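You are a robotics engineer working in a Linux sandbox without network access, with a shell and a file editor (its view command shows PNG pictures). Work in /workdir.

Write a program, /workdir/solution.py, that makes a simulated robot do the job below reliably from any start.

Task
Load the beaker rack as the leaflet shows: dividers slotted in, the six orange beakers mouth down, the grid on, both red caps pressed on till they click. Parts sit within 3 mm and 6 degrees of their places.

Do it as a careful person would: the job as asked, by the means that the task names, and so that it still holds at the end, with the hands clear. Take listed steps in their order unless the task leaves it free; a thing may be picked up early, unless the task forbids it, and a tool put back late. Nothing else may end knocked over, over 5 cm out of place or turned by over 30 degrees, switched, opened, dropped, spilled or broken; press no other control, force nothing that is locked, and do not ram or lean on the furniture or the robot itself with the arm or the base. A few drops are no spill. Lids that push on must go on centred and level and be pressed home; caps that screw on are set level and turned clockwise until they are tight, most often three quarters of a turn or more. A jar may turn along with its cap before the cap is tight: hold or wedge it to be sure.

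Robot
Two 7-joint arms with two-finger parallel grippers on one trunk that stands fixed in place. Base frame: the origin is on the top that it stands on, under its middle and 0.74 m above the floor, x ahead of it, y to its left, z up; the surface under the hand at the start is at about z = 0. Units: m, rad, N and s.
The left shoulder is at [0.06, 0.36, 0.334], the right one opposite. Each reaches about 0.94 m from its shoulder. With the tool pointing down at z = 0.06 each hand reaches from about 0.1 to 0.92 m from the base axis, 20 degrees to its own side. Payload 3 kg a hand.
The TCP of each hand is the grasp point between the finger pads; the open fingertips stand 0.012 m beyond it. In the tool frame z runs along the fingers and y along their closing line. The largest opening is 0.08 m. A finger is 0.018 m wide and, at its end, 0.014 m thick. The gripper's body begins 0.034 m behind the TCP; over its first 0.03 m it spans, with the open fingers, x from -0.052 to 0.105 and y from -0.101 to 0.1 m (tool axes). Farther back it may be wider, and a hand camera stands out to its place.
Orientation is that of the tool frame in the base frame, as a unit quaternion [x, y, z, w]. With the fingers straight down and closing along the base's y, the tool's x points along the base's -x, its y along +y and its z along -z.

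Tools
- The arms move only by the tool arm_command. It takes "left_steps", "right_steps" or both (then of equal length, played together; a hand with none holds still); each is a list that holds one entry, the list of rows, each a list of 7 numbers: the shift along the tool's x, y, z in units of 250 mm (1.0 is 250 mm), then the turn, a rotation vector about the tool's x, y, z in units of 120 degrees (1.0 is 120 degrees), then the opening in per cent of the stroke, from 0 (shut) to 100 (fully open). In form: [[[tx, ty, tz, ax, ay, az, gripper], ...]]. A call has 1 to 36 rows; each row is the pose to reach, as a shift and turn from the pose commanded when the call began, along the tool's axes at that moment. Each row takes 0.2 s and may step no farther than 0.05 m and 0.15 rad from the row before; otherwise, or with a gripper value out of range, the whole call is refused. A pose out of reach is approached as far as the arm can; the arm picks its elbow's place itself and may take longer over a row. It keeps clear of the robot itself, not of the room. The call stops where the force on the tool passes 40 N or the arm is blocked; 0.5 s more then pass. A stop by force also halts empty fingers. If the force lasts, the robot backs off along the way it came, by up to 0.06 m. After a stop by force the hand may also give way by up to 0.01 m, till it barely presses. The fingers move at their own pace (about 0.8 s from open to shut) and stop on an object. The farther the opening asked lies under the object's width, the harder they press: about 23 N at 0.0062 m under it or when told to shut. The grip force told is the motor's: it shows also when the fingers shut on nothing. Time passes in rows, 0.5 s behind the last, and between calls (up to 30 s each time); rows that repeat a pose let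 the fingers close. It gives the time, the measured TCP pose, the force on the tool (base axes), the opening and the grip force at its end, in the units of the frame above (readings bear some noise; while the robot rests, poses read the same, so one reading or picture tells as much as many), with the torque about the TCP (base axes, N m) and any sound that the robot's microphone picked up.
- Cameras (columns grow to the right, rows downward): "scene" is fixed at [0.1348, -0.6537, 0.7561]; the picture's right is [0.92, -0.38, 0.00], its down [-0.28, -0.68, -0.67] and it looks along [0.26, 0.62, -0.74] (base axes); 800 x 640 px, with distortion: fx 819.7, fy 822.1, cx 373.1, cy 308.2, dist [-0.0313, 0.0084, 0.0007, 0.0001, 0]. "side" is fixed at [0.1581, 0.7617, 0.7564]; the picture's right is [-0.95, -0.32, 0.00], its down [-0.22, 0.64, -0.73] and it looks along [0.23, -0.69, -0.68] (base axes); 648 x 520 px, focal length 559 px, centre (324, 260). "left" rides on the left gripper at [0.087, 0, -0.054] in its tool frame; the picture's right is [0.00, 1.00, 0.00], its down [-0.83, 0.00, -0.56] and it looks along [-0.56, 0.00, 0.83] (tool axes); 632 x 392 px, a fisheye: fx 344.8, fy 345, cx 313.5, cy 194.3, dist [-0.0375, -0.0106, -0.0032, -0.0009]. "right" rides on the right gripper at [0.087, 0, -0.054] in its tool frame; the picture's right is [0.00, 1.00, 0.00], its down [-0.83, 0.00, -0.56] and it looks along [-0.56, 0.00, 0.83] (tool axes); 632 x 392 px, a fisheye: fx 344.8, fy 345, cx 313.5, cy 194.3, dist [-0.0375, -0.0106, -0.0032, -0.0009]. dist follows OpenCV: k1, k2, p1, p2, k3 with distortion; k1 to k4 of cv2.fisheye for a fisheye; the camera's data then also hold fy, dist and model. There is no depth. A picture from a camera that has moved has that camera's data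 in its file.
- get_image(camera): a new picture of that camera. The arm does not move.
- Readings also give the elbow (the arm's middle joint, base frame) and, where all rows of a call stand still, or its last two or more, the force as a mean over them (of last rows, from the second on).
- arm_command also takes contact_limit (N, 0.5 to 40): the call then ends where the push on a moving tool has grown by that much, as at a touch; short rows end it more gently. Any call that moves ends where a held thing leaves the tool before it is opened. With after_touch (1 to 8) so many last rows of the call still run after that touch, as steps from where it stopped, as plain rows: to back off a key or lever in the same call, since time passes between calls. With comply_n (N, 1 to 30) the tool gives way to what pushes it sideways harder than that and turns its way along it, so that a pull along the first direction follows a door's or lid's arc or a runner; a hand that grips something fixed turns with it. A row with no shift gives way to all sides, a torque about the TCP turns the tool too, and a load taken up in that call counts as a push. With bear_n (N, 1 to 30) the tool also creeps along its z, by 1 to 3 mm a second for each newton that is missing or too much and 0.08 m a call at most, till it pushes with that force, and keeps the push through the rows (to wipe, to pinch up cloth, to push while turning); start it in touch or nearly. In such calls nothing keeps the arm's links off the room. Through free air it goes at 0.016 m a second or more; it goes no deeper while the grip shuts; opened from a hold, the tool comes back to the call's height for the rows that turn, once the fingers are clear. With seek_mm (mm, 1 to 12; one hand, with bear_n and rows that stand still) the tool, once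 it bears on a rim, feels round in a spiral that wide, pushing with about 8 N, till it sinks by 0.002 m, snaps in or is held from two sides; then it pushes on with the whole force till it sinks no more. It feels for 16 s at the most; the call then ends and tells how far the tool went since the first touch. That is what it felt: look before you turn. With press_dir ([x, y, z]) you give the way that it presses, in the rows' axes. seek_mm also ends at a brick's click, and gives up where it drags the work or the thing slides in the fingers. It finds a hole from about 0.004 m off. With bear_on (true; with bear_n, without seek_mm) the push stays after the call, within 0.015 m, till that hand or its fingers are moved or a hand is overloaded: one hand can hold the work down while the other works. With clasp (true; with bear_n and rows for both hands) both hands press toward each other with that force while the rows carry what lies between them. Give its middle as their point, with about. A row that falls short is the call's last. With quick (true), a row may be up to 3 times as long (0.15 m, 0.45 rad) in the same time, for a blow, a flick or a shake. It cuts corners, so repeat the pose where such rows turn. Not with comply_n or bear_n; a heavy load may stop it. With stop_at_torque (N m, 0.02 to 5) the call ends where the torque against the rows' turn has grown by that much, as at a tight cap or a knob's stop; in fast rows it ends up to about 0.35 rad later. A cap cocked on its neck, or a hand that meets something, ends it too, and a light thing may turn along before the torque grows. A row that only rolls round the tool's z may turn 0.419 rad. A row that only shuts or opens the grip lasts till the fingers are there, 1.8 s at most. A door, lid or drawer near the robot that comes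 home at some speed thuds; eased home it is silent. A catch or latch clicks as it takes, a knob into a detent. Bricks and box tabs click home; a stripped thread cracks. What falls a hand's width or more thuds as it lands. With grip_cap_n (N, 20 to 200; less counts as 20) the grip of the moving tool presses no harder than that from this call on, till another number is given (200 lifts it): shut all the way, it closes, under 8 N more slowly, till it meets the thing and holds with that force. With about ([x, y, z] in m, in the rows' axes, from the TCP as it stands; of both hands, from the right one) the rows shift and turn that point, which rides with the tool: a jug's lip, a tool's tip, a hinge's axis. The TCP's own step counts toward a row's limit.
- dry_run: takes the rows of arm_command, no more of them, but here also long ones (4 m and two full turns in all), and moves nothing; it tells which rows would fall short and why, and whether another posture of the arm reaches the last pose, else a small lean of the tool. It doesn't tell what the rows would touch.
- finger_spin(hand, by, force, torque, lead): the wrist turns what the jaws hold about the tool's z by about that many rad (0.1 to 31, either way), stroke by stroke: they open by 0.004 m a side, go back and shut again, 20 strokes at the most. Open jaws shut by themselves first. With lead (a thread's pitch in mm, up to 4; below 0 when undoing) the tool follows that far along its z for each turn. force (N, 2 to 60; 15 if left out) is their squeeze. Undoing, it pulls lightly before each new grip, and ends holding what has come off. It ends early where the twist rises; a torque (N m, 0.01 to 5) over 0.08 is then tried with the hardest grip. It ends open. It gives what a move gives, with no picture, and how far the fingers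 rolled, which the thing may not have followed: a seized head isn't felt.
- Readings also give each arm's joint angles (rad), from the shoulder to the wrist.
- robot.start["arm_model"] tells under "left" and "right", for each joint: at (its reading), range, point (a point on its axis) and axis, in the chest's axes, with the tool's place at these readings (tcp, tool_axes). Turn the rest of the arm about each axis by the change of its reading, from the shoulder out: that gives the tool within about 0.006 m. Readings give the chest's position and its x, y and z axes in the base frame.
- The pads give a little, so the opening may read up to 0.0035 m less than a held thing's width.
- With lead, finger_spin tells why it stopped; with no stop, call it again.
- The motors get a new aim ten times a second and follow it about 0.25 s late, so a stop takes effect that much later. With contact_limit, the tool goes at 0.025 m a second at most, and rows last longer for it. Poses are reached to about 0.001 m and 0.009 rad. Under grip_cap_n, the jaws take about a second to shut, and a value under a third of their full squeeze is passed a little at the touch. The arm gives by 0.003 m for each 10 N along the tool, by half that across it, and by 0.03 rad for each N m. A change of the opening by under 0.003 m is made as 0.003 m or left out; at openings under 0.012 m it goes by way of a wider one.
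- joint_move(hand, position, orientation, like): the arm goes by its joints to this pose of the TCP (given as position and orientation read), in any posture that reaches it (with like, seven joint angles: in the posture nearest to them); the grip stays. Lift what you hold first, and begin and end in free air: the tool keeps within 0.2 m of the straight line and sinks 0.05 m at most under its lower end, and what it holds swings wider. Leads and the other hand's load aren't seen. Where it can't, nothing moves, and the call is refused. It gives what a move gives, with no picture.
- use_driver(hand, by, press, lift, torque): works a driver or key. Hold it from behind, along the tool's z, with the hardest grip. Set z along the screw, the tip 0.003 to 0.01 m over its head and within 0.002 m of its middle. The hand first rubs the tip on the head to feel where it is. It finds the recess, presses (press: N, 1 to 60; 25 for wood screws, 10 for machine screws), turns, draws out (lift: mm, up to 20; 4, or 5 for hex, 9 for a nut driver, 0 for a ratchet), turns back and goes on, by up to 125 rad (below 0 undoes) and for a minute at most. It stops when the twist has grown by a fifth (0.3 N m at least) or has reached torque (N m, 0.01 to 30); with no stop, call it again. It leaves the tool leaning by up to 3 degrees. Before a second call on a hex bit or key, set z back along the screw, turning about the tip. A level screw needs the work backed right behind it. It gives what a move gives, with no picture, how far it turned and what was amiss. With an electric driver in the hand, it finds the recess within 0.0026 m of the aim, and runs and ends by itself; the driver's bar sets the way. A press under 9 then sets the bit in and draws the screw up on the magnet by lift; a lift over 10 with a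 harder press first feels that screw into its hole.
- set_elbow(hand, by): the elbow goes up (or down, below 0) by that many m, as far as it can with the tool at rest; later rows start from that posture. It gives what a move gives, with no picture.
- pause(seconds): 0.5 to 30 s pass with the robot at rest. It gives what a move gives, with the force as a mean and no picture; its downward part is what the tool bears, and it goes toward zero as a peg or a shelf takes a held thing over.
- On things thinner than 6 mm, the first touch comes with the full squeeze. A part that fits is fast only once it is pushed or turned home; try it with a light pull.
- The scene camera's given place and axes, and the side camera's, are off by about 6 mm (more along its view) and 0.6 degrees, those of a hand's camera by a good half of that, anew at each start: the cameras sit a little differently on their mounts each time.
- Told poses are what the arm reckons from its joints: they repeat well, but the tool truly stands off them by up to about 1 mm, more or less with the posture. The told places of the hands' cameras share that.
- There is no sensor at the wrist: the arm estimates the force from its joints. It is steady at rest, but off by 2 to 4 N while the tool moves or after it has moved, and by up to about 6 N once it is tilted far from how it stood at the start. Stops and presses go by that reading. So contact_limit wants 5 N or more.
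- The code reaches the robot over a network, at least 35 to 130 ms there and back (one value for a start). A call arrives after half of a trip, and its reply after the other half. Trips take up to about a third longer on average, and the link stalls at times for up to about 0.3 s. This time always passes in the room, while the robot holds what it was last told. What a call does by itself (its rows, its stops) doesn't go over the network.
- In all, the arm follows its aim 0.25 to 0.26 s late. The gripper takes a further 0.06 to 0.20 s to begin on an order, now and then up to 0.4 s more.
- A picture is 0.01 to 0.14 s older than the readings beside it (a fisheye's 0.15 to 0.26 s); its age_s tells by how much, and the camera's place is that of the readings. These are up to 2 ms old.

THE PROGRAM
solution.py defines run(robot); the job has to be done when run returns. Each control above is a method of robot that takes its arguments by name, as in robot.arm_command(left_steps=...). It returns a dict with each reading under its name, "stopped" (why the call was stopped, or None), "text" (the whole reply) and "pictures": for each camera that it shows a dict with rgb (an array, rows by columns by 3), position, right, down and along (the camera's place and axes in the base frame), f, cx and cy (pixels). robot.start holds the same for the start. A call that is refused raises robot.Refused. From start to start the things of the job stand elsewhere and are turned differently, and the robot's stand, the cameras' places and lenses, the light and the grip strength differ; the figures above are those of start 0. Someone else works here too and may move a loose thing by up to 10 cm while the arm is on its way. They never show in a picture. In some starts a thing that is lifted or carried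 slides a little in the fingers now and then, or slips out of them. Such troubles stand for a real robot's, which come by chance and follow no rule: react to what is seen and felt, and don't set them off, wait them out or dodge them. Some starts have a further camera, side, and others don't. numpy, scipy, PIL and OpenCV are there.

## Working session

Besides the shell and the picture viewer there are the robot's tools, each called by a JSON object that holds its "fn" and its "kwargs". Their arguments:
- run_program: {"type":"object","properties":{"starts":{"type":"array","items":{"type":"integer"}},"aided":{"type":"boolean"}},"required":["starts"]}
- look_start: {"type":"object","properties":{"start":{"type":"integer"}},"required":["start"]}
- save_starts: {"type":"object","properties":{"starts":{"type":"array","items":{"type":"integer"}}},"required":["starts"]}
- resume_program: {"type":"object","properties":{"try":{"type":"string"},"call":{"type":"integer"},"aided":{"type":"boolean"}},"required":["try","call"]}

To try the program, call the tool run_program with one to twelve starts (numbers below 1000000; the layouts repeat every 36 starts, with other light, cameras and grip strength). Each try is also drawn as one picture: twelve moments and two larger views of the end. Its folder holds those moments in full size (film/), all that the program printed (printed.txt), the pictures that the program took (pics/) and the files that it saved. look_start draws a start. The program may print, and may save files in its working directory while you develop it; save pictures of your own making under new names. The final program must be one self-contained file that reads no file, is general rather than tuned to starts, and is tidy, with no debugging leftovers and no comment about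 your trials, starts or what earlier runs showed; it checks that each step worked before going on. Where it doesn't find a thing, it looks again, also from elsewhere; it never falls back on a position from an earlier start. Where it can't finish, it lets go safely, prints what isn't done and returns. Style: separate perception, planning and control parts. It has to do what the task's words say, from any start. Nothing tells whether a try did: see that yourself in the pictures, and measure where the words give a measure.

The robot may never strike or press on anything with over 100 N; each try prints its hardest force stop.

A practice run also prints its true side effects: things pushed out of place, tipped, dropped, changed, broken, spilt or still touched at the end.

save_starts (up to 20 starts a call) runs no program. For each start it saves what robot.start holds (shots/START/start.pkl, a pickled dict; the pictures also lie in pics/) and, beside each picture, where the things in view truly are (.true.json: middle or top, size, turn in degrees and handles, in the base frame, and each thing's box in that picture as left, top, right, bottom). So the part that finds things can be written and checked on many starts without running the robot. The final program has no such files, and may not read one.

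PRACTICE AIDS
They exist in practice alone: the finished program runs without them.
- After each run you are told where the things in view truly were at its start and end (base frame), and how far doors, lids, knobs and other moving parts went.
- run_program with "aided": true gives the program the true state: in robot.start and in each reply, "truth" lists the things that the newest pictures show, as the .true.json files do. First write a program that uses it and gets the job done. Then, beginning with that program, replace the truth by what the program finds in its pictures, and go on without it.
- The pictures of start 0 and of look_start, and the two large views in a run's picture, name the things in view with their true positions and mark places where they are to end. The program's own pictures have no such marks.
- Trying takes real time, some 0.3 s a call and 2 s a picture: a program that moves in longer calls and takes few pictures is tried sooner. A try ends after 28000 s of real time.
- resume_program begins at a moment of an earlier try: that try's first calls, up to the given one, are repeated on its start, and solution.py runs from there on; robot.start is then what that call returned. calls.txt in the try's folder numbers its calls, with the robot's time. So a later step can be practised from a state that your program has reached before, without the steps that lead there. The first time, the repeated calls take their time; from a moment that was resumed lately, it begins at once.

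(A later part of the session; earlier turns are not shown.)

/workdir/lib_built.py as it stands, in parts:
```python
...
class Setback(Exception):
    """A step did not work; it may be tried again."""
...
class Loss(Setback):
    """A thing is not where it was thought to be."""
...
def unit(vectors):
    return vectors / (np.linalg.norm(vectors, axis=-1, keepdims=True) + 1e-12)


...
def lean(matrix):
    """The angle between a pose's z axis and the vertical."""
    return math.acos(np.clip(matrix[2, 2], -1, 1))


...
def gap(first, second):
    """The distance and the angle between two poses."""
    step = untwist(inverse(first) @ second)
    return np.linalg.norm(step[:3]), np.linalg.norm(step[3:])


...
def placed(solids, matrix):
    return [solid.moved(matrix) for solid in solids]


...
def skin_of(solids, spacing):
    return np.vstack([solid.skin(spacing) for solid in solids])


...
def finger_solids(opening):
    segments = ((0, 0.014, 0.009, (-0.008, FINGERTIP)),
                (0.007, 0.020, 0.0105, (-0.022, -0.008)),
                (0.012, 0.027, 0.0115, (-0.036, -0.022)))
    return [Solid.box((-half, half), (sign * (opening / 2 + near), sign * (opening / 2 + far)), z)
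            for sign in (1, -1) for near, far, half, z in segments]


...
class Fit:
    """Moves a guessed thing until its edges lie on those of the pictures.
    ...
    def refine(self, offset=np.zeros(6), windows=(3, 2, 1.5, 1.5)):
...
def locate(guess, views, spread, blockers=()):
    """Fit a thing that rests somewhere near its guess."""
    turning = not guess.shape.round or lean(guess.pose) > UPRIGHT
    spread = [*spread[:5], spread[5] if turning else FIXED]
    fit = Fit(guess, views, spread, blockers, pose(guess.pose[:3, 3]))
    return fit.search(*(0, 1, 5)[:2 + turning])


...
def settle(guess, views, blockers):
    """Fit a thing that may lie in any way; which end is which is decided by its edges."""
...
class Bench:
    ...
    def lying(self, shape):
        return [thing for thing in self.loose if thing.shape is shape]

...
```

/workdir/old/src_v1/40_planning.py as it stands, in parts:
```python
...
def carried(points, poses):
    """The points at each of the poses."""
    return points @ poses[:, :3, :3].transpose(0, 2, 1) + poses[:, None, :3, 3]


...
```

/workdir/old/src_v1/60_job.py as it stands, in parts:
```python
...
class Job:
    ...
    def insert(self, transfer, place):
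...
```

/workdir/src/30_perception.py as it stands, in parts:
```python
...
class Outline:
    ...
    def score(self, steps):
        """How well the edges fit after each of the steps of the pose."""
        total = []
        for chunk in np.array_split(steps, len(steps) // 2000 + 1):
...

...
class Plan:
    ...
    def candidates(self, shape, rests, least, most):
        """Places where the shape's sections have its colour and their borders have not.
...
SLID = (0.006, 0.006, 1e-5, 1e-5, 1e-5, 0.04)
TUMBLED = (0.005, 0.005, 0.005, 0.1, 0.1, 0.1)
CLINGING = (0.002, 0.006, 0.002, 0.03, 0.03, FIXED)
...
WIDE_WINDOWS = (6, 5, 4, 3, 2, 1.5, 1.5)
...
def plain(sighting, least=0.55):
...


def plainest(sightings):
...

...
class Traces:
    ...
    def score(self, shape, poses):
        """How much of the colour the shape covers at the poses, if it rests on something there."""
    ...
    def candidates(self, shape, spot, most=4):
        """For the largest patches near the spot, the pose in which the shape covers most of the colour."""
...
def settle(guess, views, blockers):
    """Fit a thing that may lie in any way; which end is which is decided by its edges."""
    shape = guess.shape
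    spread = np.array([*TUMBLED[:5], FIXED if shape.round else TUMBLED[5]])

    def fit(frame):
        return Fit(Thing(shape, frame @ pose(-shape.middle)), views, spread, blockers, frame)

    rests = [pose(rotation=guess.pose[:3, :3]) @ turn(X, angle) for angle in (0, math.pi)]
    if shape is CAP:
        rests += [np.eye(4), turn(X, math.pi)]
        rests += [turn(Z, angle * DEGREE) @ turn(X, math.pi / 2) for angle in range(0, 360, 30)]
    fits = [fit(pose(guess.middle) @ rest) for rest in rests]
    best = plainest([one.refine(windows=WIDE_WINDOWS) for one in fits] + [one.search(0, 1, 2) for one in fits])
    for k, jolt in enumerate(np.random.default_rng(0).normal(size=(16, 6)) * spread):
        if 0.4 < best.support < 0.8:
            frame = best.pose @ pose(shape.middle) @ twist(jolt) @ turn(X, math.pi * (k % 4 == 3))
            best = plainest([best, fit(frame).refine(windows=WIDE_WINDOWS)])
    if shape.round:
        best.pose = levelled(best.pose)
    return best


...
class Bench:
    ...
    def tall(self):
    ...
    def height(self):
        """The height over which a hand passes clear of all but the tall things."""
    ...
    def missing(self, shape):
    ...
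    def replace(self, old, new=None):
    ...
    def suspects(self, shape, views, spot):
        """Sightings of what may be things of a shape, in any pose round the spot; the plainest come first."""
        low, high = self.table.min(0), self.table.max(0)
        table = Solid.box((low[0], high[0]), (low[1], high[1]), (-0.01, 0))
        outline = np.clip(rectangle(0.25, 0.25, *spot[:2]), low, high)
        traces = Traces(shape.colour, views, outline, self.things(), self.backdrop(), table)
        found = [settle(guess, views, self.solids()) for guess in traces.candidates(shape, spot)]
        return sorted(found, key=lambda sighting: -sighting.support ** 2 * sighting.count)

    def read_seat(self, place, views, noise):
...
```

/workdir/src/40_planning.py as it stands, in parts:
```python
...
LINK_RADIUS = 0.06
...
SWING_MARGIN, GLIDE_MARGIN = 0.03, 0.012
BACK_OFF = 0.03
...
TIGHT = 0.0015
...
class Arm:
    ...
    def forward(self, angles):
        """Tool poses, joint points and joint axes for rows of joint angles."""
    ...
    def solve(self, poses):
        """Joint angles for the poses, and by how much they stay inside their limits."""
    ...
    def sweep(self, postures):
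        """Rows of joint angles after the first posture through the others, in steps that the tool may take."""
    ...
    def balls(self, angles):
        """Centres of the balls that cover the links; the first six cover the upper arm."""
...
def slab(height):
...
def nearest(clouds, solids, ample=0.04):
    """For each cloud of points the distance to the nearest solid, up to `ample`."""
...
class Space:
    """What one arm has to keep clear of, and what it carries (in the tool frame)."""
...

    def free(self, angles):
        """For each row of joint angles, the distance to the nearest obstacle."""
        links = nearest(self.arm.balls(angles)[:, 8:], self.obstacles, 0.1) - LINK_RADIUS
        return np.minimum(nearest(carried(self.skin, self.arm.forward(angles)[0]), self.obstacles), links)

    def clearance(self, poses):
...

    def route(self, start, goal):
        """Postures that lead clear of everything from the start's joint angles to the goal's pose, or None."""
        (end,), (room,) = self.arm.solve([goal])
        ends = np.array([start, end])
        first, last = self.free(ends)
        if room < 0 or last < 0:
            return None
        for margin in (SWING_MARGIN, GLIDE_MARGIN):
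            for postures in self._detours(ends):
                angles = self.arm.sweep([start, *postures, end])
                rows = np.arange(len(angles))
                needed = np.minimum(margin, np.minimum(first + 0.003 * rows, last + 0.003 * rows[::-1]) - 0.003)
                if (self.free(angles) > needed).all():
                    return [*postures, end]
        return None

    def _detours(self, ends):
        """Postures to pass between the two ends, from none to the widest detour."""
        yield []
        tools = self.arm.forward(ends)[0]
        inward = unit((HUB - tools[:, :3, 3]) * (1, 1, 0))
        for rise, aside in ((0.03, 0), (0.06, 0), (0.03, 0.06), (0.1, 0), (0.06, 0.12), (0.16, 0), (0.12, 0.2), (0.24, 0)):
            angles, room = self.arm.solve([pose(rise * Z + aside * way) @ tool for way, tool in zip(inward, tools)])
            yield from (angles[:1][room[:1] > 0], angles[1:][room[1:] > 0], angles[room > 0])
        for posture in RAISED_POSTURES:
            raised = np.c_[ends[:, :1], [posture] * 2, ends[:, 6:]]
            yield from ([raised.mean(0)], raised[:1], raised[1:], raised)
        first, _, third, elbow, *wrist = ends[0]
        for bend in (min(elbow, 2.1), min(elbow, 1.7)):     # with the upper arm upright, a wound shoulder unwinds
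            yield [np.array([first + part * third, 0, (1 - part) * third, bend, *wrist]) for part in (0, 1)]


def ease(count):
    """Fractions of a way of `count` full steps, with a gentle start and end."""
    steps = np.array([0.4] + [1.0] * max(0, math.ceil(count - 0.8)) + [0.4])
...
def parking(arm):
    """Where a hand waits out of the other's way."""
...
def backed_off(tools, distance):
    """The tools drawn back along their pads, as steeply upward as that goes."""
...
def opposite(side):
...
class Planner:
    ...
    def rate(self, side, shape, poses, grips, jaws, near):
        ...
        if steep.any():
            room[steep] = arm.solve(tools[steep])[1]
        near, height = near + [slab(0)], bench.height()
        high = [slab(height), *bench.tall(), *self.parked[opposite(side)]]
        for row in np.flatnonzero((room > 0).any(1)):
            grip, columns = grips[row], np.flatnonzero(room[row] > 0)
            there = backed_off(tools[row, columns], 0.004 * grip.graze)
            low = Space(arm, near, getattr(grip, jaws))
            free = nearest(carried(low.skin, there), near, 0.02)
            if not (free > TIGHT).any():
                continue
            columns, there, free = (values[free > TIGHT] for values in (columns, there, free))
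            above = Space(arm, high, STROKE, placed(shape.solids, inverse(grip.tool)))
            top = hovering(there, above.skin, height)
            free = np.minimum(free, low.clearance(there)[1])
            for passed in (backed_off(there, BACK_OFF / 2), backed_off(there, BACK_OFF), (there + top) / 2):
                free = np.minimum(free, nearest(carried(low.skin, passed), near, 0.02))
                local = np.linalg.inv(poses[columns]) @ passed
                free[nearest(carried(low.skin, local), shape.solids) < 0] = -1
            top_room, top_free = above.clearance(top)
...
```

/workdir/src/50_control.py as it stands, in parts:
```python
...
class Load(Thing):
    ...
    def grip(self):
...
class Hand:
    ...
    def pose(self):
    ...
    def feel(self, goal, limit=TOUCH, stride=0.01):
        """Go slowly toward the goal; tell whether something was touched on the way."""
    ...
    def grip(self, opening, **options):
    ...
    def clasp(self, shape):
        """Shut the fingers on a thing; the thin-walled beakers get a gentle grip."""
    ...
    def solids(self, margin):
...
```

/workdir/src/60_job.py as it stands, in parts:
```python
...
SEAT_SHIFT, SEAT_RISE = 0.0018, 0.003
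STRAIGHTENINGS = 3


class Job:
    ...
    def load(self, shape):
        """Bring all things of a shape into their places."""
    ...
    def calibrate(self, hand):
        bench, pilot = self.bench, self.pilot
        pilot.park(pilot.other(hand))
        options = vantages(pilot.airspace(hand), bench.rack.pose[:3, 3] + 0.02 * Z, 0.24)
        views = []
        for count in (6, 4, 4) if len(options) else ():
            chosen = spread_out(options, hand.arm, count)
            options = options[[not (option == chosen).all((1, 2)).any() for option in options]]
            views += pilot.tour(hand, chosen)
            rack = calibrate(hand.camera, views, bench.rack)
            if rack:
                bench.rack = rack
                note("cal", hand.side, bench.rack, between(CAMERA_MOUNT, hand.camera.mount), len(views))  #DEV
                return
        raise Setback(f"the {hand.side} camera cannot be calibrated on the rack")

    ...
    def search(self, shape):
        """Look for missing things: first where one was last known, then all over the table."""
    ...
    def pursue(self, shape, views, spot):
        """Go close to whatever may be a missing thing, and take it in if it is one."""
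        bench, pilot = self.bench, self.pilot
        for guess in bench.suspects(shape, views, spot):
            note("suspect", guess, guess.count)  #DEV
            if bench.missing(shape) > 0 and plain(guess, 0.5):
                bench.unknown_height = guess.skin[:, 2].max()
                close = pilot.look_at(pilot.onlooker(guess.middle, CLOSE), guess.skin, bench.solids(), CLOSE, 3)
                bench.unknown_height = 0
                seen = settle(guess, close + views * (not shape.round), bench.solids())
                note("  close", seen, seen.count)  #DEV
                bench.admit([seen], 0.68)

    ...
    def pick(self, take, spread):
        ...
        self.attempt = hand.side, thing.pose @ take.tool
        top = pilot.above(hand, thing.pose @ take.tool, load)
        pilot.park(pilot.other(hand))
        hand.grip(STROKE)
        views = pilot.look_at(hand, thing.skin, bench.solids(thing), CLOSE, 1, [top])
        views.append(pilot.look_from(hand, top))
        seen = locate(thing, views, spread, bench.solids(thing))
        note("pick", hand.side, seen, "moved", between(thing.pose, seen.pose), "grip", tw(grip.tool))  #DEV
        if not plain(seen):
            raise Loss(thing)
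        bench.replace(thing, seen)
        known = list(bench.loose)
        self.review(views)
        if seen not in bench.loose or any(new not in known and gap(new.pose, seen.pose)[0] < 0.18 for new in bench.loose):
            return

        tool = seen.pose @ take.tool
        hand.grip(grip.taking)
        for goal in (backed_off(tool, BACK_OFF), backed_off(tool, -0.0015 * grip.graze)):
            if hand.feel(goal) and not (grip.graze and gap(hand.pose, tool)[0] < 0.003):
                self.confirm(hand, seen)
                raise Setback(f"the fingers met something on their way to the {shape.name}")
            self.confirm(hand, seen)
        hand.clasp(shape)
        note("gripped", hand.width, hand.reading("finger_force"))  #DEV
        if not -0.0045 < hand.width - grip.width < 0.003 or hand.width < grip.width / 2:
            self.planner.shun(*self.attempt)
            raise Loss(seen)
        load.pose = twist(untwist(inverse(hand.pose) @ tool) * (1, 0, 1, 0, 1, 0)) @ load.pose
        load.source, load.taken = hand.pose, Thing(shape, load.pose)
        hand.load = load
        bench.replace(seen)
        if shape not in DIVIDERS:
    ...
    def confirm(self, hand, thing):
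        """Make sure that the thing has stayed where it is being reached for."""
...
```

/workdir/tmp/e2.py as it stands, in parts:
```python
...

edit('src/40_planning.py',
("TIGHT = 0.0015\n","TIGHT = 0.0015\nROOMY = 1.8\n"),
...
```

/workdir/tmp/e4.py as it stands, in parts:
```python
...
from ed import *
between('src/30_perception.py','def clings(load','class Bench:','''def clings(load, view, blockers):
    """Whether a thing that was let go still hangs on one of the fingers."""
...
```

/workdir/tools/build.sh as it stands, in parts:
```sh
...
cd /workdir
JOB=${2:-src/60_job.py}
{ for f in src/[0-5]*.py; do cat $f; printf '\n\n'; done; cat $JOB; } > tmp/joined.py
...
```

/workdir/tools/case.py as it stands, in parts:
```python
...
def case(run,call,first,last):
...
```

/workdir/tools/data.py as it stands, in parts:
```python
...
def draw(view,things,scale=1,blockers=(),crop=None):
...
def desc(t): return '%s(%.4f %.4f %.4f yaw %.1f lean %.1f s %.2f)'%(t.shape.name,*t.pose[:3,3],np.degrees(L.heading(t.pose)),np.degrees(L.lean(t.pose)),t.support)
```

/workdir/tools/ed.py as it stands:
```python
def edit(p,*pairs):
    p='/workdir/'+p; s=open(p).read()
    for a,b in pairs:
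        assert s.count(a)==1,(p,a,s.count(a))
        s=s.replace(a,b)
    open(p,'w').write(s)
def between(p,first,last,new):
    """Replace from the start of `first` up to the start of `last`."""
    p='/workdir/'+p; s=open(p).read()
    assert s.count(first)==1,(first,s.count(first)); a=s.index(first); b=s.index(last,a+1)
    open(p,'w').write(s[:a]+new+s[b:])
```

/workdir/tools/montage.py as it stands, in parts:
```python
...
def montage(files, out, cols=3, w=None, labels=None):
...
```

```bash
cd /workdir; cat > tmp/n.sh <<'E'
#!/bin/bash
# n.sh RUN [from] [lines]: the notes without routine lines and repeats
grep -v -E "^#[0-9]+ (cal|survey|  confirm|  rack|  elbow|  seat)" /workdir/runs/$1/notes.txt | awk -v f=${2:-0} '{k=substr($1,2)+0} k>=f' | uniq | sed -E "s/'stopped \(left hand\)'.*//; s/short divider/SD/g; s/long divider/LD/g" | cut -c1-${W:-150} | head -${3:-40}
E
chmod +x tmp/n.sh; for s in 0 3 6; do echo == $s; tmp/n.sh 028_start$s; done
```

```text
== 0
#58 move 6.09 place
#65 pick right LD(0.3346 0.2278 0.0074 y-0.1 l0.2 s0.89) moved [-0.9 0.2 -0.6 -0.0 -0.2 -0.3] grip [0.0 0.0 49.0 -0.0 -172.0 -0.0]
#71 gripped 0.0041 22.8
#81 inserted right False [0.3 -0.0 -0.5 -0.0 0.1 0.3] [1.2, -0.1, 4.0]
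#91 move 5.09 place
#100 pick left SD(0.3354 0.3317 0.0076 y0.2 l0.2 s0.92) moved [-0.1 0.2 -0.4 -0.2 -0.1 -0.2] grip [27.0 0.0 50.0 -0.0 -156.0 -0.0]
#106 gripped 0.0041 23.3
#108     > {'heard': 'thud'}
#108 FORCED DROP SD [250.9 118.6 209.4]
#108 SETBACK the SD is lost [250.9 118.6 209.4]
#123 suspect SD(0.2849 0.2141 0.0294 y126.9 l118.0 s0.84) 640
#135   close SD(0.2485 0.1808 0.0038 y-53.4 l62.2 s0.83) 1388
#135 suspect SD(0.2787 0.2004 0.0604 y108.2 l133.1 s0.53) 561
#135 search [256.7 144.7  30. ] SD(0.3355 0.2797 0.0080 y0.3 l0.0 s0.81) SD(0.2485 0.1808 0.0038 y-53.4 l62.2 s0.83)
#135 move 5.11 place
#142 pick right SD(0.3352 0.2799 0.0082 y-0.1 l0.3 s0.96) moved [-0.3 0.3 0.2 0.3 -0.1 -0.4] grip [-36.0 0.0 50.0 0.0 172.0 0.0]
#148 gripped 0.0041 22.8
#162 measured 3 248 0.85 [-1.1 1.1 1.2 0.1 0.1 0.1]
#167     > {'stopped': 'row 21 (right hand): the force on the tool changed '}
#167 inserted right True [-0.4 -0.1 0.0 -0.2 0.4 0.1] [-1.1, -1.4, -0.6]
#179 wall 440 cpu 61
== 3
#56 move 6.1 place
#64 pick right LD(0.2850 0.2285 0.0077 y-0.2 l0.1 s0.89) moved [-1.4 -0.0 -0.3 0.1 -0.1 -0.1] grip [0.0 0.0 49.0 -0.0 -172.0 -0.0]
#70 gripped 0.004 40.9
#72     > {'heard': 'thud'}
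#72 FORCED DROP LD [256.5 185.  207.9]
#72 SETBACK the LD is lost [256.5 185.  207.9]
#87 suspect LD(0.2883 0.2139 0.0111 y179.5 l96.3 s0.84) 1076
#98   close LD(0.2884 0.2139 0.0110 y179.5 l96.4 s0.84) 1864
#98 suspect LD(0.2925 0.4990 0.1096 y-14.6 l96.3 s0.53) 428
#98 search [256.2 185.4  30. ] LD(0.2884 0.2139 0.0110 y179.5 l96.4 s0.84)
#98 move 5.37 partner
#108 pick left LD(0.2882 0.2136 0.0114 y175.2 l96.4 s0.84) moved [-0.2 0.4 0.3 -0.1 -0.0 0.5] grip [-91.3 -10.0 28.0 0.0 127.3 127.3]
#114 gripped 0.0548 40.8
#117 handover left [312.5 -18.6 208.4 -45.7 5.5 -28.4] [0.0 0.0 49.0 -0.0 -172.0 -0.0]
#127 measured 3 593 0.8 [1.0 1.2 2.4 -1.0 -0.6 0.1]
#134 SETBACK the left hand has no clear way [325.3  13.7 242.8] [216.5   5.1 261.9]
#134 SETBACK the right hand has no clear way [325.3  13.7 242.8] [216.5   5.1 261.9]
#134 wall 359 cpu 58
== 6
#58 move 6.07 place
#65 pick right LD(0.3338 0.2281 0.0098 y-0.1 l0.3 s0.88) moved [-1.8 0.4 1.8 0.2 0.2 -0.1] grip [0.0 0.0 49.0 -0.0 -172.0 -0.0]
#71 gripped 0.004 22.9
#73     > {'heard': 'thud'}
#73 FORCED DROP LD [266.2  15.4 205.8]
#73 SETBACK the LD is lost [266.2  15.4 205.8]
#88 suspect LD(0.2745 -0.0310 0.0233 y-66.7 l92.5 s0.84) 1091
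#98   close LD(0.2746 -0.0309 0.0230 y-66.5 l92.4 s0.78) 1929
#98 suspect LD(0.3221 0.0166 0.0306 y115.9 l92.2 s0.62) 1063
#98 suspect LD(0.2902 -0.0015 0.0572 y53.0 l125.9 s0.46) 944
#98 suspect LD(0.2690 -0.0427 0.0056 y46.6 l78.8 s0.39) 906
#98 search [266.5  16.4  30. ] LD(0.2746 -0.0309 0.0230 y-66.5 l92.4 s0.78)
#98 move 3.96 partner
#108 pick left LD(0.2745 -0.0313 0.0223 y-69.2 l92.6 s0.72) moved [-0.4 0.6 -0.2 -0.2 -0.0 0.2] grip [-22.8 -10.0 28.0 -90.0 0.0 0.0]
#112     > {'stopped': 'row 6 (left hand): the force on the tool changed by'}
#114 gripped 0.055 23
#116 handover left [302.3 -10.4 209.0 -46.9 18.9 -70.5] [50.0 -0.0 49.0 -178.3 0.0 25.1]
#129 measured 3 468 0.87 [0.1 -0.6 -0.2 1.5 0.1 -0.1]
#138 SETBACK the left hand has no clear way [350.3 -39.2 251.5] [269.2  14.4 268.3]
#138 SETBACK the right hand has no clear way [350.3 -39.2 251.5] [269.2  14.4 268.3]
#138 wall 414 cpu 74
```

```bash
cd /workdir; for s in 11 12; do echo == $s; tmp/n.sh 028_start$s 0 48; done
```

```text
== 11
#58 move 6.15 place
#66 pick left LD(0.3365 0.1273 0.0081 y-0.0 l0.3 s0.98) moved [0.2 -0.5 0.1 -0.3 -0.0 0.1] grip [0.0 0.0 49.0 -0.0 -172.0 -0.0]
#72 gripped 0.0041 28.3
#73     > {'heard': 'thud'}
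#73 FORCED DROP LD [335.4 127.9 201.1]
#73 SETBACK the LD is lost [335.4 127.9 201.1]
#89 suspect LD(0.3468 0.1263 0.0079 y179.7 l0.4 s0.84) 977
#99   close LD(0.3478 0.1266 0.0079 y179.7 l0.1 s0.84) 1728
#99 suspect LD(0.3167 0.3680 0.0857 y-4.0 l78.1 s0.63) 358
#99 suspect LD(0.3196 0.3614 0.0867 y2.1 l77.6 s0.62) 352
#99 search [335.9 127.8  30. ] LD(0.3478 0.1266 0.0079 y179.7 l0.1 s0.84)
#99 move 6.16 place
#106 pick left LD(0.3493 0.1266 0.0101 y179.7 l0.2 s0.97) moved [-1.5 0.0 2.2 0.1 0.1 -0.0] grip [0.0 0.0 49.0 -0.0 -172.0 -0.0]
#112 gripped 0.0041 28.4
#127 measured 3 491 0.89 [2.1 -0.8 2.3 0.3 -0.2 0.3]
#131     > {'stopped': 'row 20 (left hand): the force on the tool changed b'}
#131 inserted left True [-0.1 -0.2 1.0 0.3 0.0 -0.0] [-0.1, -0.1, 1.2]
#141 move 5.12 place
#148 pick left SD(0.3348 0.2311 0.0076 y-0.1 l0.3 s0.94) moved [-2.0 -0.4 -0.4 -0.3 -0.1 0.2] grip [-36.0 0.0 50.0 0.0 164.0 0.0]
#154 gripped 0.0041 27.6
#156     > {'heard': 'thud'}
#156 FORCED DROP SD [381.4 140.1 228.8]
#156 SETBACK the SD is lost [381.4 140.1 228.8]
#171 suspect SD(0.5058 0.1546 0.0012 y-77.8 l90.2 s0.86) 749
#181   close SD(0.5058 0.1547 0.0014 y-159.1 l90.0 s0.86) 1336
#181 suspect SD(0.5058 0.1546 0.0012 y54.6 l90.0 s0.86) 749
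#181 suspect SD(0.3678 0.3775 0.0465 y179.7 l140.2 s0.79) 399
#181 suspect SD(0.4479 0.1482 0.0507 y137.0 l119.7 s0.33) 627
#181 search [352.9 124.7  30. ] SD(0.3365 0.1794 0.0080 y0.0 l0.0 s0.85) SD(0.5058 0.1547 0.0014 y-159.1 l90.0 s0.86)
#181 move 5.29 place
#188 pick left SD(0.3319 0.1729 0.0069 y-0.1 l0.4 s0.62) moved [-4.7 -6.5 -1.1 0.4 -0.0 -0.1] grip [-36.0 0.0 50.0 0.0 172.0 0.0]
#194 gripped 0.0043 27.3
#208 measured 3 435 0.89 [2.5 0.6 -1.8 0.1 -0.8 0.1]
#213     > {'stopped': 'row 19 (left hand): the force on the tool changed b'}
#213 inserted left True [-0.1 0.2 1.7 0.1 0.3 -0.1] [0.2, -1.7, 2.4]
#223 move 4.56 partner
#231 pick left SD(0.5058 0.1547 0.0016 y-93.4 l90.2 s0.83) moved [-0.0 -0.2 -0.1 -0.2 -0.0 -0.1] grip [43.0 -10.0 28.0 -90.0 0.0 0.0]
#235     > {'stopped': 'row 6 (left hand): the force on the tool passed its'}
#237 gripped 0.0548 28
#239 handover left [322.9 -21.2 209.9 -49.9 6.2 28.1] [-27.0 0.0 50.0 176.1 -0.0 37.4]
#247 measured 1 168 0.93 [0.9 1.0 -0.1 -0.0 -0.2 -0.3]
#249 SETBACK the right hand has no clear way [ 201.6 -137.   373.6] [362.7  10.4 224.8]
#257 wall 637 cpu 99
== 12
#58 move 5.9 place
#67 pick left LD(0.3365 0.1284 0.0086 y-0.1 l0.1 s0.97) moved [1.2 -0.0 0.6 0.1 -0.1 -0.0] grip [0.0 0.0 49.0 -0.0 -156.0 -0.0]
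#73 gripped 0.004 31.9
#75 FORCED DROP LD [333.8   4.2 203. ]
#75 SETBACK the LD is lost [333.8   4.2 203. ]
#91 suspect LD(0.3361 0.1082 0.0171 y-7.4 l57.9 s0.80) 1142
#101   close LD(0.3360 0.1081 0.0172 y-7.3 l58.0 s0.81) 1939
#101 suspect LD(0.3362 0.1082 0.0171 y172.6 l57.9 s0.80) 1142
#101 suspect LD(0.3401 0.0966 0.0249 y-159.9 l106.7 s0.23) 846
#101 suspect LD(0.3855 0.0732 0.0095 y-13.3 l93.5 s0.22) 709
#101 search [334.    3.7  30. ] LD(0.3360 0.1081 0.0172 y-7.3 l58.0 s0.81)
#101 move 4.56 partner
#111 pick right LD(0.3364 0.1075 0.0169 y-7.5 l58.0 s0.89) moved [0.7 0.0 -0.4 0.0 -0.0 -0.1] grip [-91.3 -11.9 28.0 -89.4 11.8 -11.8]
#117 gripped 0.0551 31.6
#120 handover right [331.8 15.7 208.0 -22.1 -55.1 140.2] [0.0 0.0 49.0 -0.0 -172.0 -0.0]
#124 measured 1 148 0.97 [3.1 0.2 -3.7 0.5 -1.0 0.5]
#126 SETBACK the left hand has no clear way [402.  -44.1 242. ] [445.4 211.2 338.2]
#129 handover right [332.0 15.4 207.9 -22.9 -54.4 140.4] [0.0 0.0 49.0 -0.0 -172.0 -0.0]
#138 measured 2 269 0.85 [-0.7 0.2 -0.3 0.8 0.0 0.2]
#161 measured 3 451 0.88 [-1.0 -0.1 -0.4 -0.3 -0.1 -0.1]
#167 inserted left False [-0.2 0.1 0.5 0.3 0.0 0.0] [-2.1, 2.3, 5.0]
#178 move 5.16 place
#188 pick right SD(0.3350 0.2325 0.0077 y-0.1 l0.1 s0.96) moved [-0.5 -0.0 -0.3 0.1 0.1 0.2] grip [-36.0 0.0 50.0 0.0 172.0 0.0]
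#194 gripped 0.004 32.3
#195     > {'stopped': 'row 7 (right hand): the held thing left the tool; t'}
#195 FORCED DROP SD [299.2 232.3  98.4]
#195 SETBACK the SD is lost [299.2 232.3  98.4]
#211 suspect SD(0.3345 0.2326 0.0077 y-0.3 l0.2 s0.90) 559
#221   close SD(0.3346 0.2324 0.0079 y-0.3 l0.1 s0.88) 1022
#221 suspect SD(0.3503 0.3871 0.0366 y-178.7 l130.7 s0.62) 534
#221 suspect SD(0.3799 0.5874 0.0573 y130.1 l140.3 s0.46) 604
#221 suspect SD(0.3495 0.4997 0.0750 y96.2 l116.2 s0.36) 477
#221 search [335.3 232.2  30. ] SD(0.3354 0.1803 0.0080 y0.1 l0.0 s0.88) SD(0.3346 0.2324 0.0079 y-0.3 l0.1 s0.88)
#221 move 5.16 place
#229 pick right SD(0.3342 0.2326 0.0079 y-0.3 l0.2 s0.96) moved [-0.4 0.2 -0.0 0.2 0.1 0.0] grip [-36.0 0.0 50.0 0.0 172.0 0.0]
#235 gripped 0.004 31.7
#237     > {'stopped': 'row 5 (right hand): the held thing left the tool; t'}
#237 SETBACK the SD is lost [324.4 182.9 208. ]
#251 suspect SD(0.3653 0.1771 0.0608 y0.0 l156.2 s0.85) 384
#261   close SD(0.3651 0.1998 0.0087 y-180.0 l23.3 s0.81) 946
#261 suspect SD(0.3581 0.4201 0.0153 y179.9 l142.5 s0.72) 518
#261 suspect SD(0.3408 -0.0345 0.0089 y91.5 l100.3 s0.82) 282
#261 suspect SD(0.3499 0.4573 0.0453 y-62.9 l45.7 s0.43) 604
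#261 search [356.1 197.9  30. ] SD(0.3354 0.1803 0.0080 y0.1 l0.0 s0.88) SD(0.3651 0.1998 0.0087 y-180.0 l23.3 s0.81)
#261 move 3.9 place
#270 pick left SD(0.3644 0.2000 0.0083 y180.0 l23.4 s0.91) moved [0.7 -0.0 -0.4 -0.1 -0.2 -0.1] grip [-36.0 0.0 50.0 0.0 172.0 0.0]
#276 gripped 0.0112 32.7
#276 SETBACK the SD is lost [401.4 175.9  54.7]
```

```bash
cd /workdir; export PYTHONPATH=$PYTHONPATH:/workdir OMP_NUM_THREADS=1 OPENBLAS_NUM_THREADS=1; tmp/n.sh 028_start12 276 36; python3 tmp/show.py 028_start11 234 237 | cut -c1-330; python3 - <<'E'
import subprocess,cv2,numpy as np
ims=[]
for run,r in (('028_start0','124-135'),('028_start12','252-261'),('028_start12','262-276')):
    subprocess.run(['python3','tmp/pics.py',run,'3',r]); ims.append(cv2.imread('tmp/a.png')[:310])
cv2.imwrite('tmp/a.png',np.vstack(ims))
E
```

```text
#276 gripped 0.0112 32.7
#276 SETBACK the SD is lost [401.4 175.9  54.7]
#292 suspect SD(0.3647 0.1776 0.0595 y0.1 l156.4 s0.82) 437
#302   close SD(0.3648 0.1778 0.0603 y-0.0 l156.9 s0.81) 869
#302 suspect SD(0.3687 0.4152 0.0226 y-179.8 l143.5 s0.76) 478
#302 suspect SD(0.3299 0.0164 0.0154 y175.8 l105.3 s0.58) 500
#302 suspect SD(0.4470 0.4034 0.0316 y177.4 l63.8 s0.53) 550
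#302 search [364.4 188.8  30. ] SD(0.3354 0.1803 0.0080 y0.1 l0.0 s0.88) SD(0.3648 0.1778 0.0603 y-0.0 l156.9 s0.81)
#302 move 4.01 place
#311 pick right SD(0.3335 0.1752 0.0085 y-0.2 l2.0 s0.68) moved [-2.0 -5.0 0.5 1.9 -0.6 -0.3] grip [-36.0 0.0 50.0 0.0 172.0 0.0]
#317 gripped 0.0076 31.6
#317 SETBACK the SD is lost [295.6 177.8  61.2]
#333 suspect SD(0.3494 0.3856 0.0412 y179.9 l126.0 s0.77) 485
#345   close SD(0.3475 0.3843 0.0358 y-179.9 l125.8 s0.48) 1034
#345 suspect SD(0.3558 0.3930 0.0443 y0.1 l92.4 s0.67) 491
#355   close SD(0.3562 0.3938 0.0437 y-0.1 l91.6 s0.40) 1042
#355 search [333.2 174.3  30. ] SD(0.3648 0.1778 0.0603 y-0.0 l156.9 s0.81)
#369 suspect SD(0.2429 -0.0370 -0.0032 y89.8 l0.4 s0.83) 444
#379   close SD(0.2471 -0.0442 -0.0032 y89.9 l4.1 s0.79) 814
#379 suspect SD(0.3835 -0.0874 -0.0035 y-90.1 l3.5 s0.80) 430
#379 suspect SD(0.3186 0.0375 0.0435 y-0.4 l174.8 s0.85) 145
#379 search [311.3 -69.   30. ] SD(0.3648 0.1778 0.0603 y-0.0 l156.9 s0.81) SD(0.2471 -0.0442 -0.0032 y89.9 l4.1 s0.79)
#379 move 4.62 place
#386 pick left SD(0.2464 -0.0458 -0.0033 y89.4 l3.4 s0.74) moved [-1.7 0.6 -0.1 0.7 -0.3 -0.5] grip [-36.0 0.0 50.0 0.0 172.0 0.0]
#392 gripped 0.005 31.6
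#406 measured 3 287 0.45 [-6.2 0.1 -12.5 1.7 -0.6 -0.9]
#420 SETBACK the rack is not where it was [297.6 -69.7 253.6]
#434 measured 3 442 0.52 [-2.5 -1.9 -4.4 -3.2 4.6 -1.0]
#447 SETBACK the rack is not where it was [297.2 -69.1 252.9]
#454 wall 1132 cpu 222
235 left 7 {'contact_limit': 8} t488.5 [460.7 180.5  12.9] q [ 0.47  0.44 -0.04  2.55  0.09  0.15 -0.75] mine [ 0.42  0.44  0.    2.55 -0.01  0.15 -0.67] F [0.4, -0.9, 2.3] stopped in row 6 (left hand): the force on the tool passed its limit at 40 N (the readings
237 left 3 {'grip_cap_n': 200} t490.2 [460.6 180.5  12.9] q [ 0.47  0.44 -0.04  2.55  0.09  0.15 -0.75] mine [ 0.42  0.44  0.    2.55 -0.01  0.15 -0.68] F [0.4, -0.8, 2.4] 
[129, 132, 135]
[255, 258, 261]
[267, 270, 273, 275]
```

View /workdir/tmp/a.png

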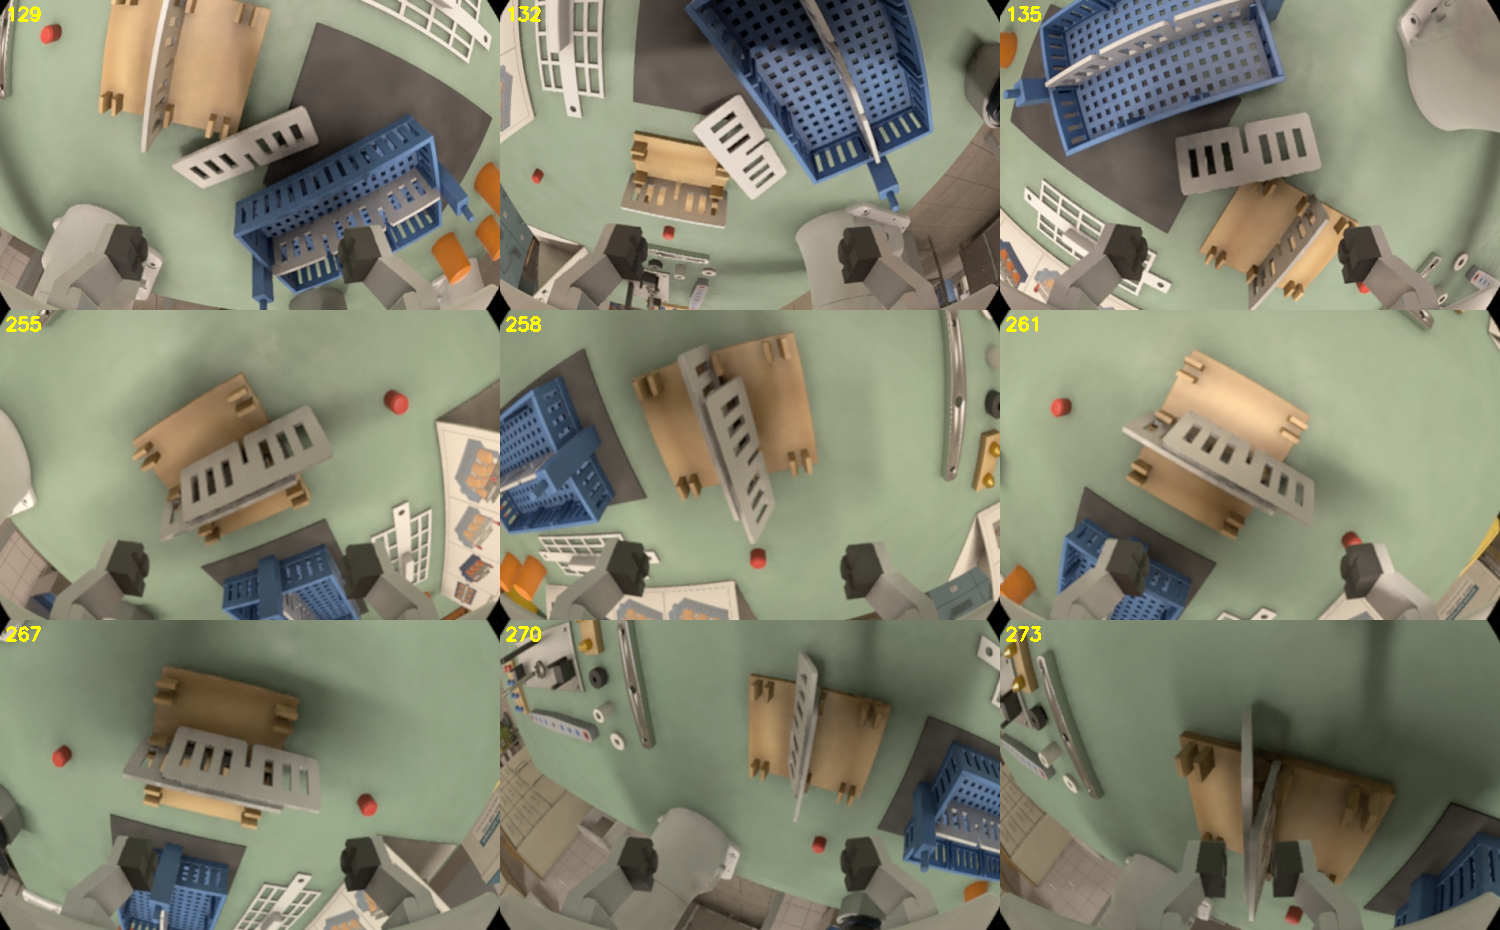

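```bash
cd /workdir; export PYTHONPATH=$PYTHONPATH:/workdir OMP_NUM_THREADS=1 OPENBLAS_NUM_THREADS=1; cat > tmp/t3.py <<'E'
import sys,time; sys.path.insert(0,'/workdir/tools')
from case import *
from montage import montage
bench,pl,views,d=case('028_start11',181,182,188)
t=[x for x in bench.lying(L.SHORT_DIVIDER) if L.lean(x.pose)<.2][0]
s=L.locate(t,views,L.ROUGH,bench.solids(t)); print(data.desc(s),s.count)
r=L.Fit(t,views,L.ROUGH,bench.solids(t),L.pose(t.pose[:3,3])).refine(); print(data.desc(r),r.count)
q=L.settle(t,views,bench.solids(t)); print(data.desc(q),q.count)
montage([data.draw(v,[x],3,crop=(600,450)) for v in views for x in (s,r,q)],'tmp/a.png',3,500)
E
python3 tmp/t3.py
```

```text
short divider(0.3319 0.1729 0.0069 yaw -0.1 lean 0.4 s 0.62) 324
short divider(0.3362 0.1802 0.0065 yaw -0.1 lean 0.2 s 0.52) 281
short divider(0.3332 0.1762 0.0009 yaw 0.5 lean 1.4 s 0.72) 276
```

View /workdir/tmp/a.png

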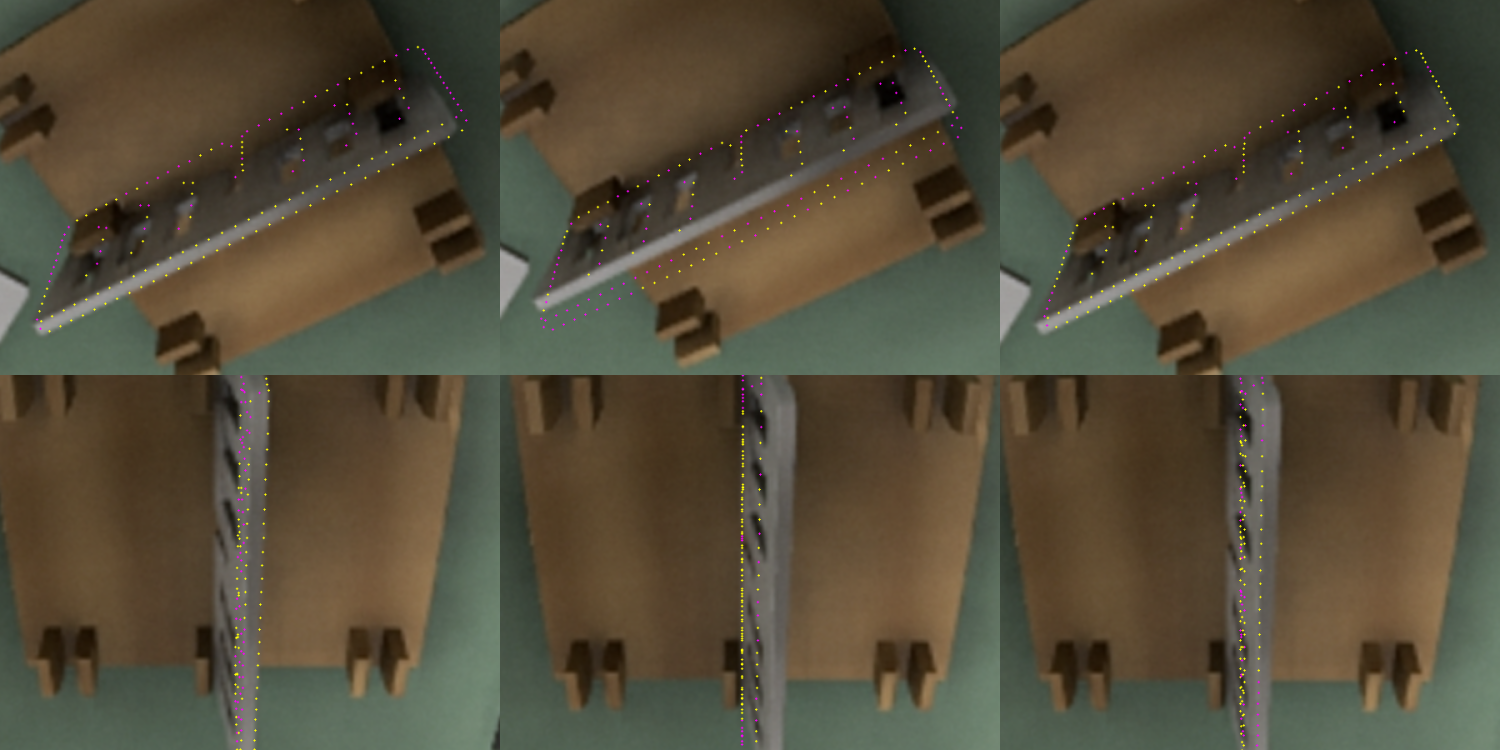

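```bash
cd /workdir; export PYTHONPATH=$PYTHONPATH:/workdir OMP_NUM_THREADS=1 OPENBLAS_NUM_THREADS=1; python3 - <<'E'
import sys; sys.path.insert(0,'tools')
from ed import *
edit('src/30_perception.py',('''    best = plainest([one.refine(windows=WIDE_WINDOWS) for one in fits] + [one.search(0, 1, 2) for one in fits])
''','''    sweeps = [(0, 1, 2)] if shape.round else [(0, 1, 2), (1, 2, 3), (0, 2, 4)]
    best = plainest([one.refine(windows=WIDE_WINDOWS) for one in fits] + [one.search(*s) for one in fits for s in sweeps])
'''),('TUMBLED = (0.005, 0.005, 0.005, 0.1, 0.1, 0.1)','TUMBLED = (0.005, 0.005, 0.005, 0.15, 0.1, 0.1)'),
('''        found = [settle(guess, views, self.solids()) for guess in traces.candidates(shape, spot)]
''','''        found = [settle(guess, views, self.solids()) for guess in traces.candidates(shape, spot)]
        found = [sighting for sighting in found if traces.score(shape, sighting.pose[None])[0] > 0.03]
'''))
between('src/40_planning.py','    def route(self, start, goal):','    def _detours(','''    def route(self, start, goal):
        """Postures that lead clear of everything from the start's joint angles to the goal's pose, or None."""
        (end,), (room,) = self.arm.solve([goal])
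        if room < 0 or self.free(end[None])[0] < 0:
            return None
        for margin in (SWING_MARGIN, GLIDE_MARGIN):
            for postures in self._detours(np.array([start, end])):
                if self.passable([start, *postures, end], margin):
                    return [*postures, end]
        for first, last in itertools.product(self._exits(start), self._exits(end)):
            for postures in self._detours(np.array([first, last])):
                if self.passable([first, *postures, last], GLIDE_MARGIN):
                    return [first, *postures, last, end]
        return None

    def passable(self, postures, margin):
        """Whether the way through the postures keeps the margin, or soon gains it from a tight end."""
        angles = self.arm.sweep(postures)
        first, last = self.free(np.array([postures[0], postures[-1]]))
        rows = np.arange(len(angles))
        needed = np.minimum(margin, np.minimum(first + 0.003 * rows, last + 0.003 * rows[::-1]) - 0.003)
        return (self.free(angles) > needed).all()

    def _exits(self, angles):
        """Postures in the roomiest spots nearby to which a straight way leads from this one."""
        tool = self.arm.forward(angles[None])[0][0]
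        ways = unit(np.array([*itertools.product((-1, 0, 1), (-1, 0, 1), (0, 1)), -tool[:3, 2]]))
        options, room = self.arm.solve([pose(length * way) @ tool for way in ways for length in (0.1, 0.2)])
        options = options[room > 0]
        if len(options):
            options = options[np.argsort(-self.free(options, 0.15))]
        return list(itertools.islice((option for option in options if self.passable([angles, option], 0.004)), 3))

''')
edit('src/40_planning.py',('''    def free(self, angles):
        """For each row of joint angles, the distance to the nearest obstacle."""
        links = nearest(self.arm.balls(angles)[:, 8:], self.obstacles, 0.1) - LINK_RADIUS
        return np.minimum(nearest(carried(self.skin, self.arm.forward(angles)[0]), self.obstacles), links)
''','''    def free(self, angles, ample=0.04):
        """For each row of joint angles, the distance to the nearest obstacle, up to `ample`."""
        links = nearest(self.arm.balls(angles)[:, 8:], self.obstacles, LINK_RADIUS + ample) - LINK_RADIUS
        return np.minimum(nearest(carried(self.skin, self.arm.forward(angles)[0]), self.obstacles, ample), links)
'''),('''            free = nearest(carried(low.skin, there), near, 0.02)
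            if not (free > TIGHT).any():
''','''            free = nearest(carried(low.skin, there), near, 0.02)
            free[nearest(carried(skin_of(finger_solids(grip.width)[::3], 0.004), there), near, 0.02) < 0] = -1
            if not (free > TIGHT).any():
'''))
edit('src/60_job.py',('''        if not plain(seen):
            raise Loss(thing)
        bench.replace(thing, seen)
''','''        if not plain(seen) or not shape.round and np.abs(seen.skin - thing.skin).max() > DISTURBED:
            raise Loss(thing)
        bench.replace(thing, seen)
'''),('''STRAIGHTENINGS = 3
''','''STRAIGHTENINGS = 3
DISTURBED = 0.005
'''),('''        for goal in (backed_off(tool, BACK_OFF), backed_off(tool, -0.0015 * grip.graze)):
            if hand.feel(goal) and not (grip.graze and gap(hand.pose, tool)[0] < 0.003):
                self.confirm(hand, seen)
                raise Setback(f"the fingers met something on their way to the {shape.name}")
            self.confirm(hand, seen)
        hand.clasp(shape)
''','''        for back in (BACK_OFF, 0.004 * grip.graze):
            touched = hand.feel(backed_off(tool, back))
            self.confirm(hand, seen)
            if touched:
                raise Setback(f"the fingers met something on their way to the {shape.name}")
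        if grip.graze:
            hand.feel(backed_off(tool, -0.001), stride=0.001)
        hand.clasp(shape)
'''),('''            if bench.missing(shape) > 0 and plain(guess, 0.5):
''','''            if bench.missing(shape) > 0 and plain(guess, 0.5) and not any(map(guess.overlaps, tried)):
                tried.append(guess)
'''),('''        bench, pilot = self.bench, self.pilot
        for guess in bench.suspects(shape, views, spot):
''','''        bench, pilot, tried = self.bench, self.pilot, []
        for guess in bench.suspects(shape, views, spot):
'''))
E
tools/build.sh dev; python3 tmp/t3.py; cat > tmp/t4.py <<'E'
import sys,time; sys.path.insert(0,'/workdir/tools')
from case import *
np.set_printoptions(precision=2)
for run,c,side in (('028_start3',134,'left'),('028_start3',134,'right'),('028_start6',138,'left'),('028_start6',138,'right'),('028_start11',249,'right')):
    bench,arms,P,d=state.load(run,c); lg=data.log(run); r=[e[2] for e in lg[:c+1] if 'left_position' in e[2]][-1]; q=np.array(r[side+'_joint angles']); o=L.opposite(side)
    other=arms[o].solids(np.array(r[o+'_joint angles']),r[o+'_width'],0)
    cargo=[]
    for s,l in d['loads'].items():
        shape={x.name:x for x in L.ORDER}[l['shape']]
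        if s==o: other+=L.placed(shape.solids,arms[o].forward(np.array([r[o+'_joint angles']]))[0][0]@l['pose'])
        else: cargo=L.placed(shape.solids,l['pose'])
    sp=L.Space(arms[side],[L.slab(bench.height()),*bench.tall(),*other],r[side+'_width'],cargo)
    t=time.time(); print(run,side,q,sp.free(q[None])*1e3,list(d['loads'])); rt=sp.route(q,L.parking(arms[side])); print(rt and len(rt),time.time()-t)
E
python3 tmp/t4.py
```

```text
short divider(0.3319 0.1729 0.0069 yaw -0.1 lean 0.4 s 0.62) 324
short divider(0.3362 0.1802 0.0065 yaw -0.1 lean 0.2 s 0.52) 281
short divider(0.3343 0.1804 0.0076 yaw -0.2 lean 8.1 s 0.89) 318
028_start3 left [ 1.29 -0.05  0.1   2.33 -0.48  1.48  1.16] [28.34] ['right']
None 2.994896411895752
028_start3 right [ 0.99  0.34 -0.03  1.85 -0.02  1.75  1.55] [36.5] ['right']
1 0.0072743892669677734
028_start6 left [ 1.15 -0.36  0.12  2.71 -0.96  0.91 -2.37] [27.89] ['right']
3 0.6398439407348633
028_start6 right [ 0.67  0.17 -0.01  2.07  0.36  1.61 -1.18] [27.72] ['right']
1 0.006968975067138672
028_start11 right [ 1.42 -0.9  -0.02  2.75 -0.54  1.52 -1.11] [31.26] ['left']
3 0.40243959426879883
```

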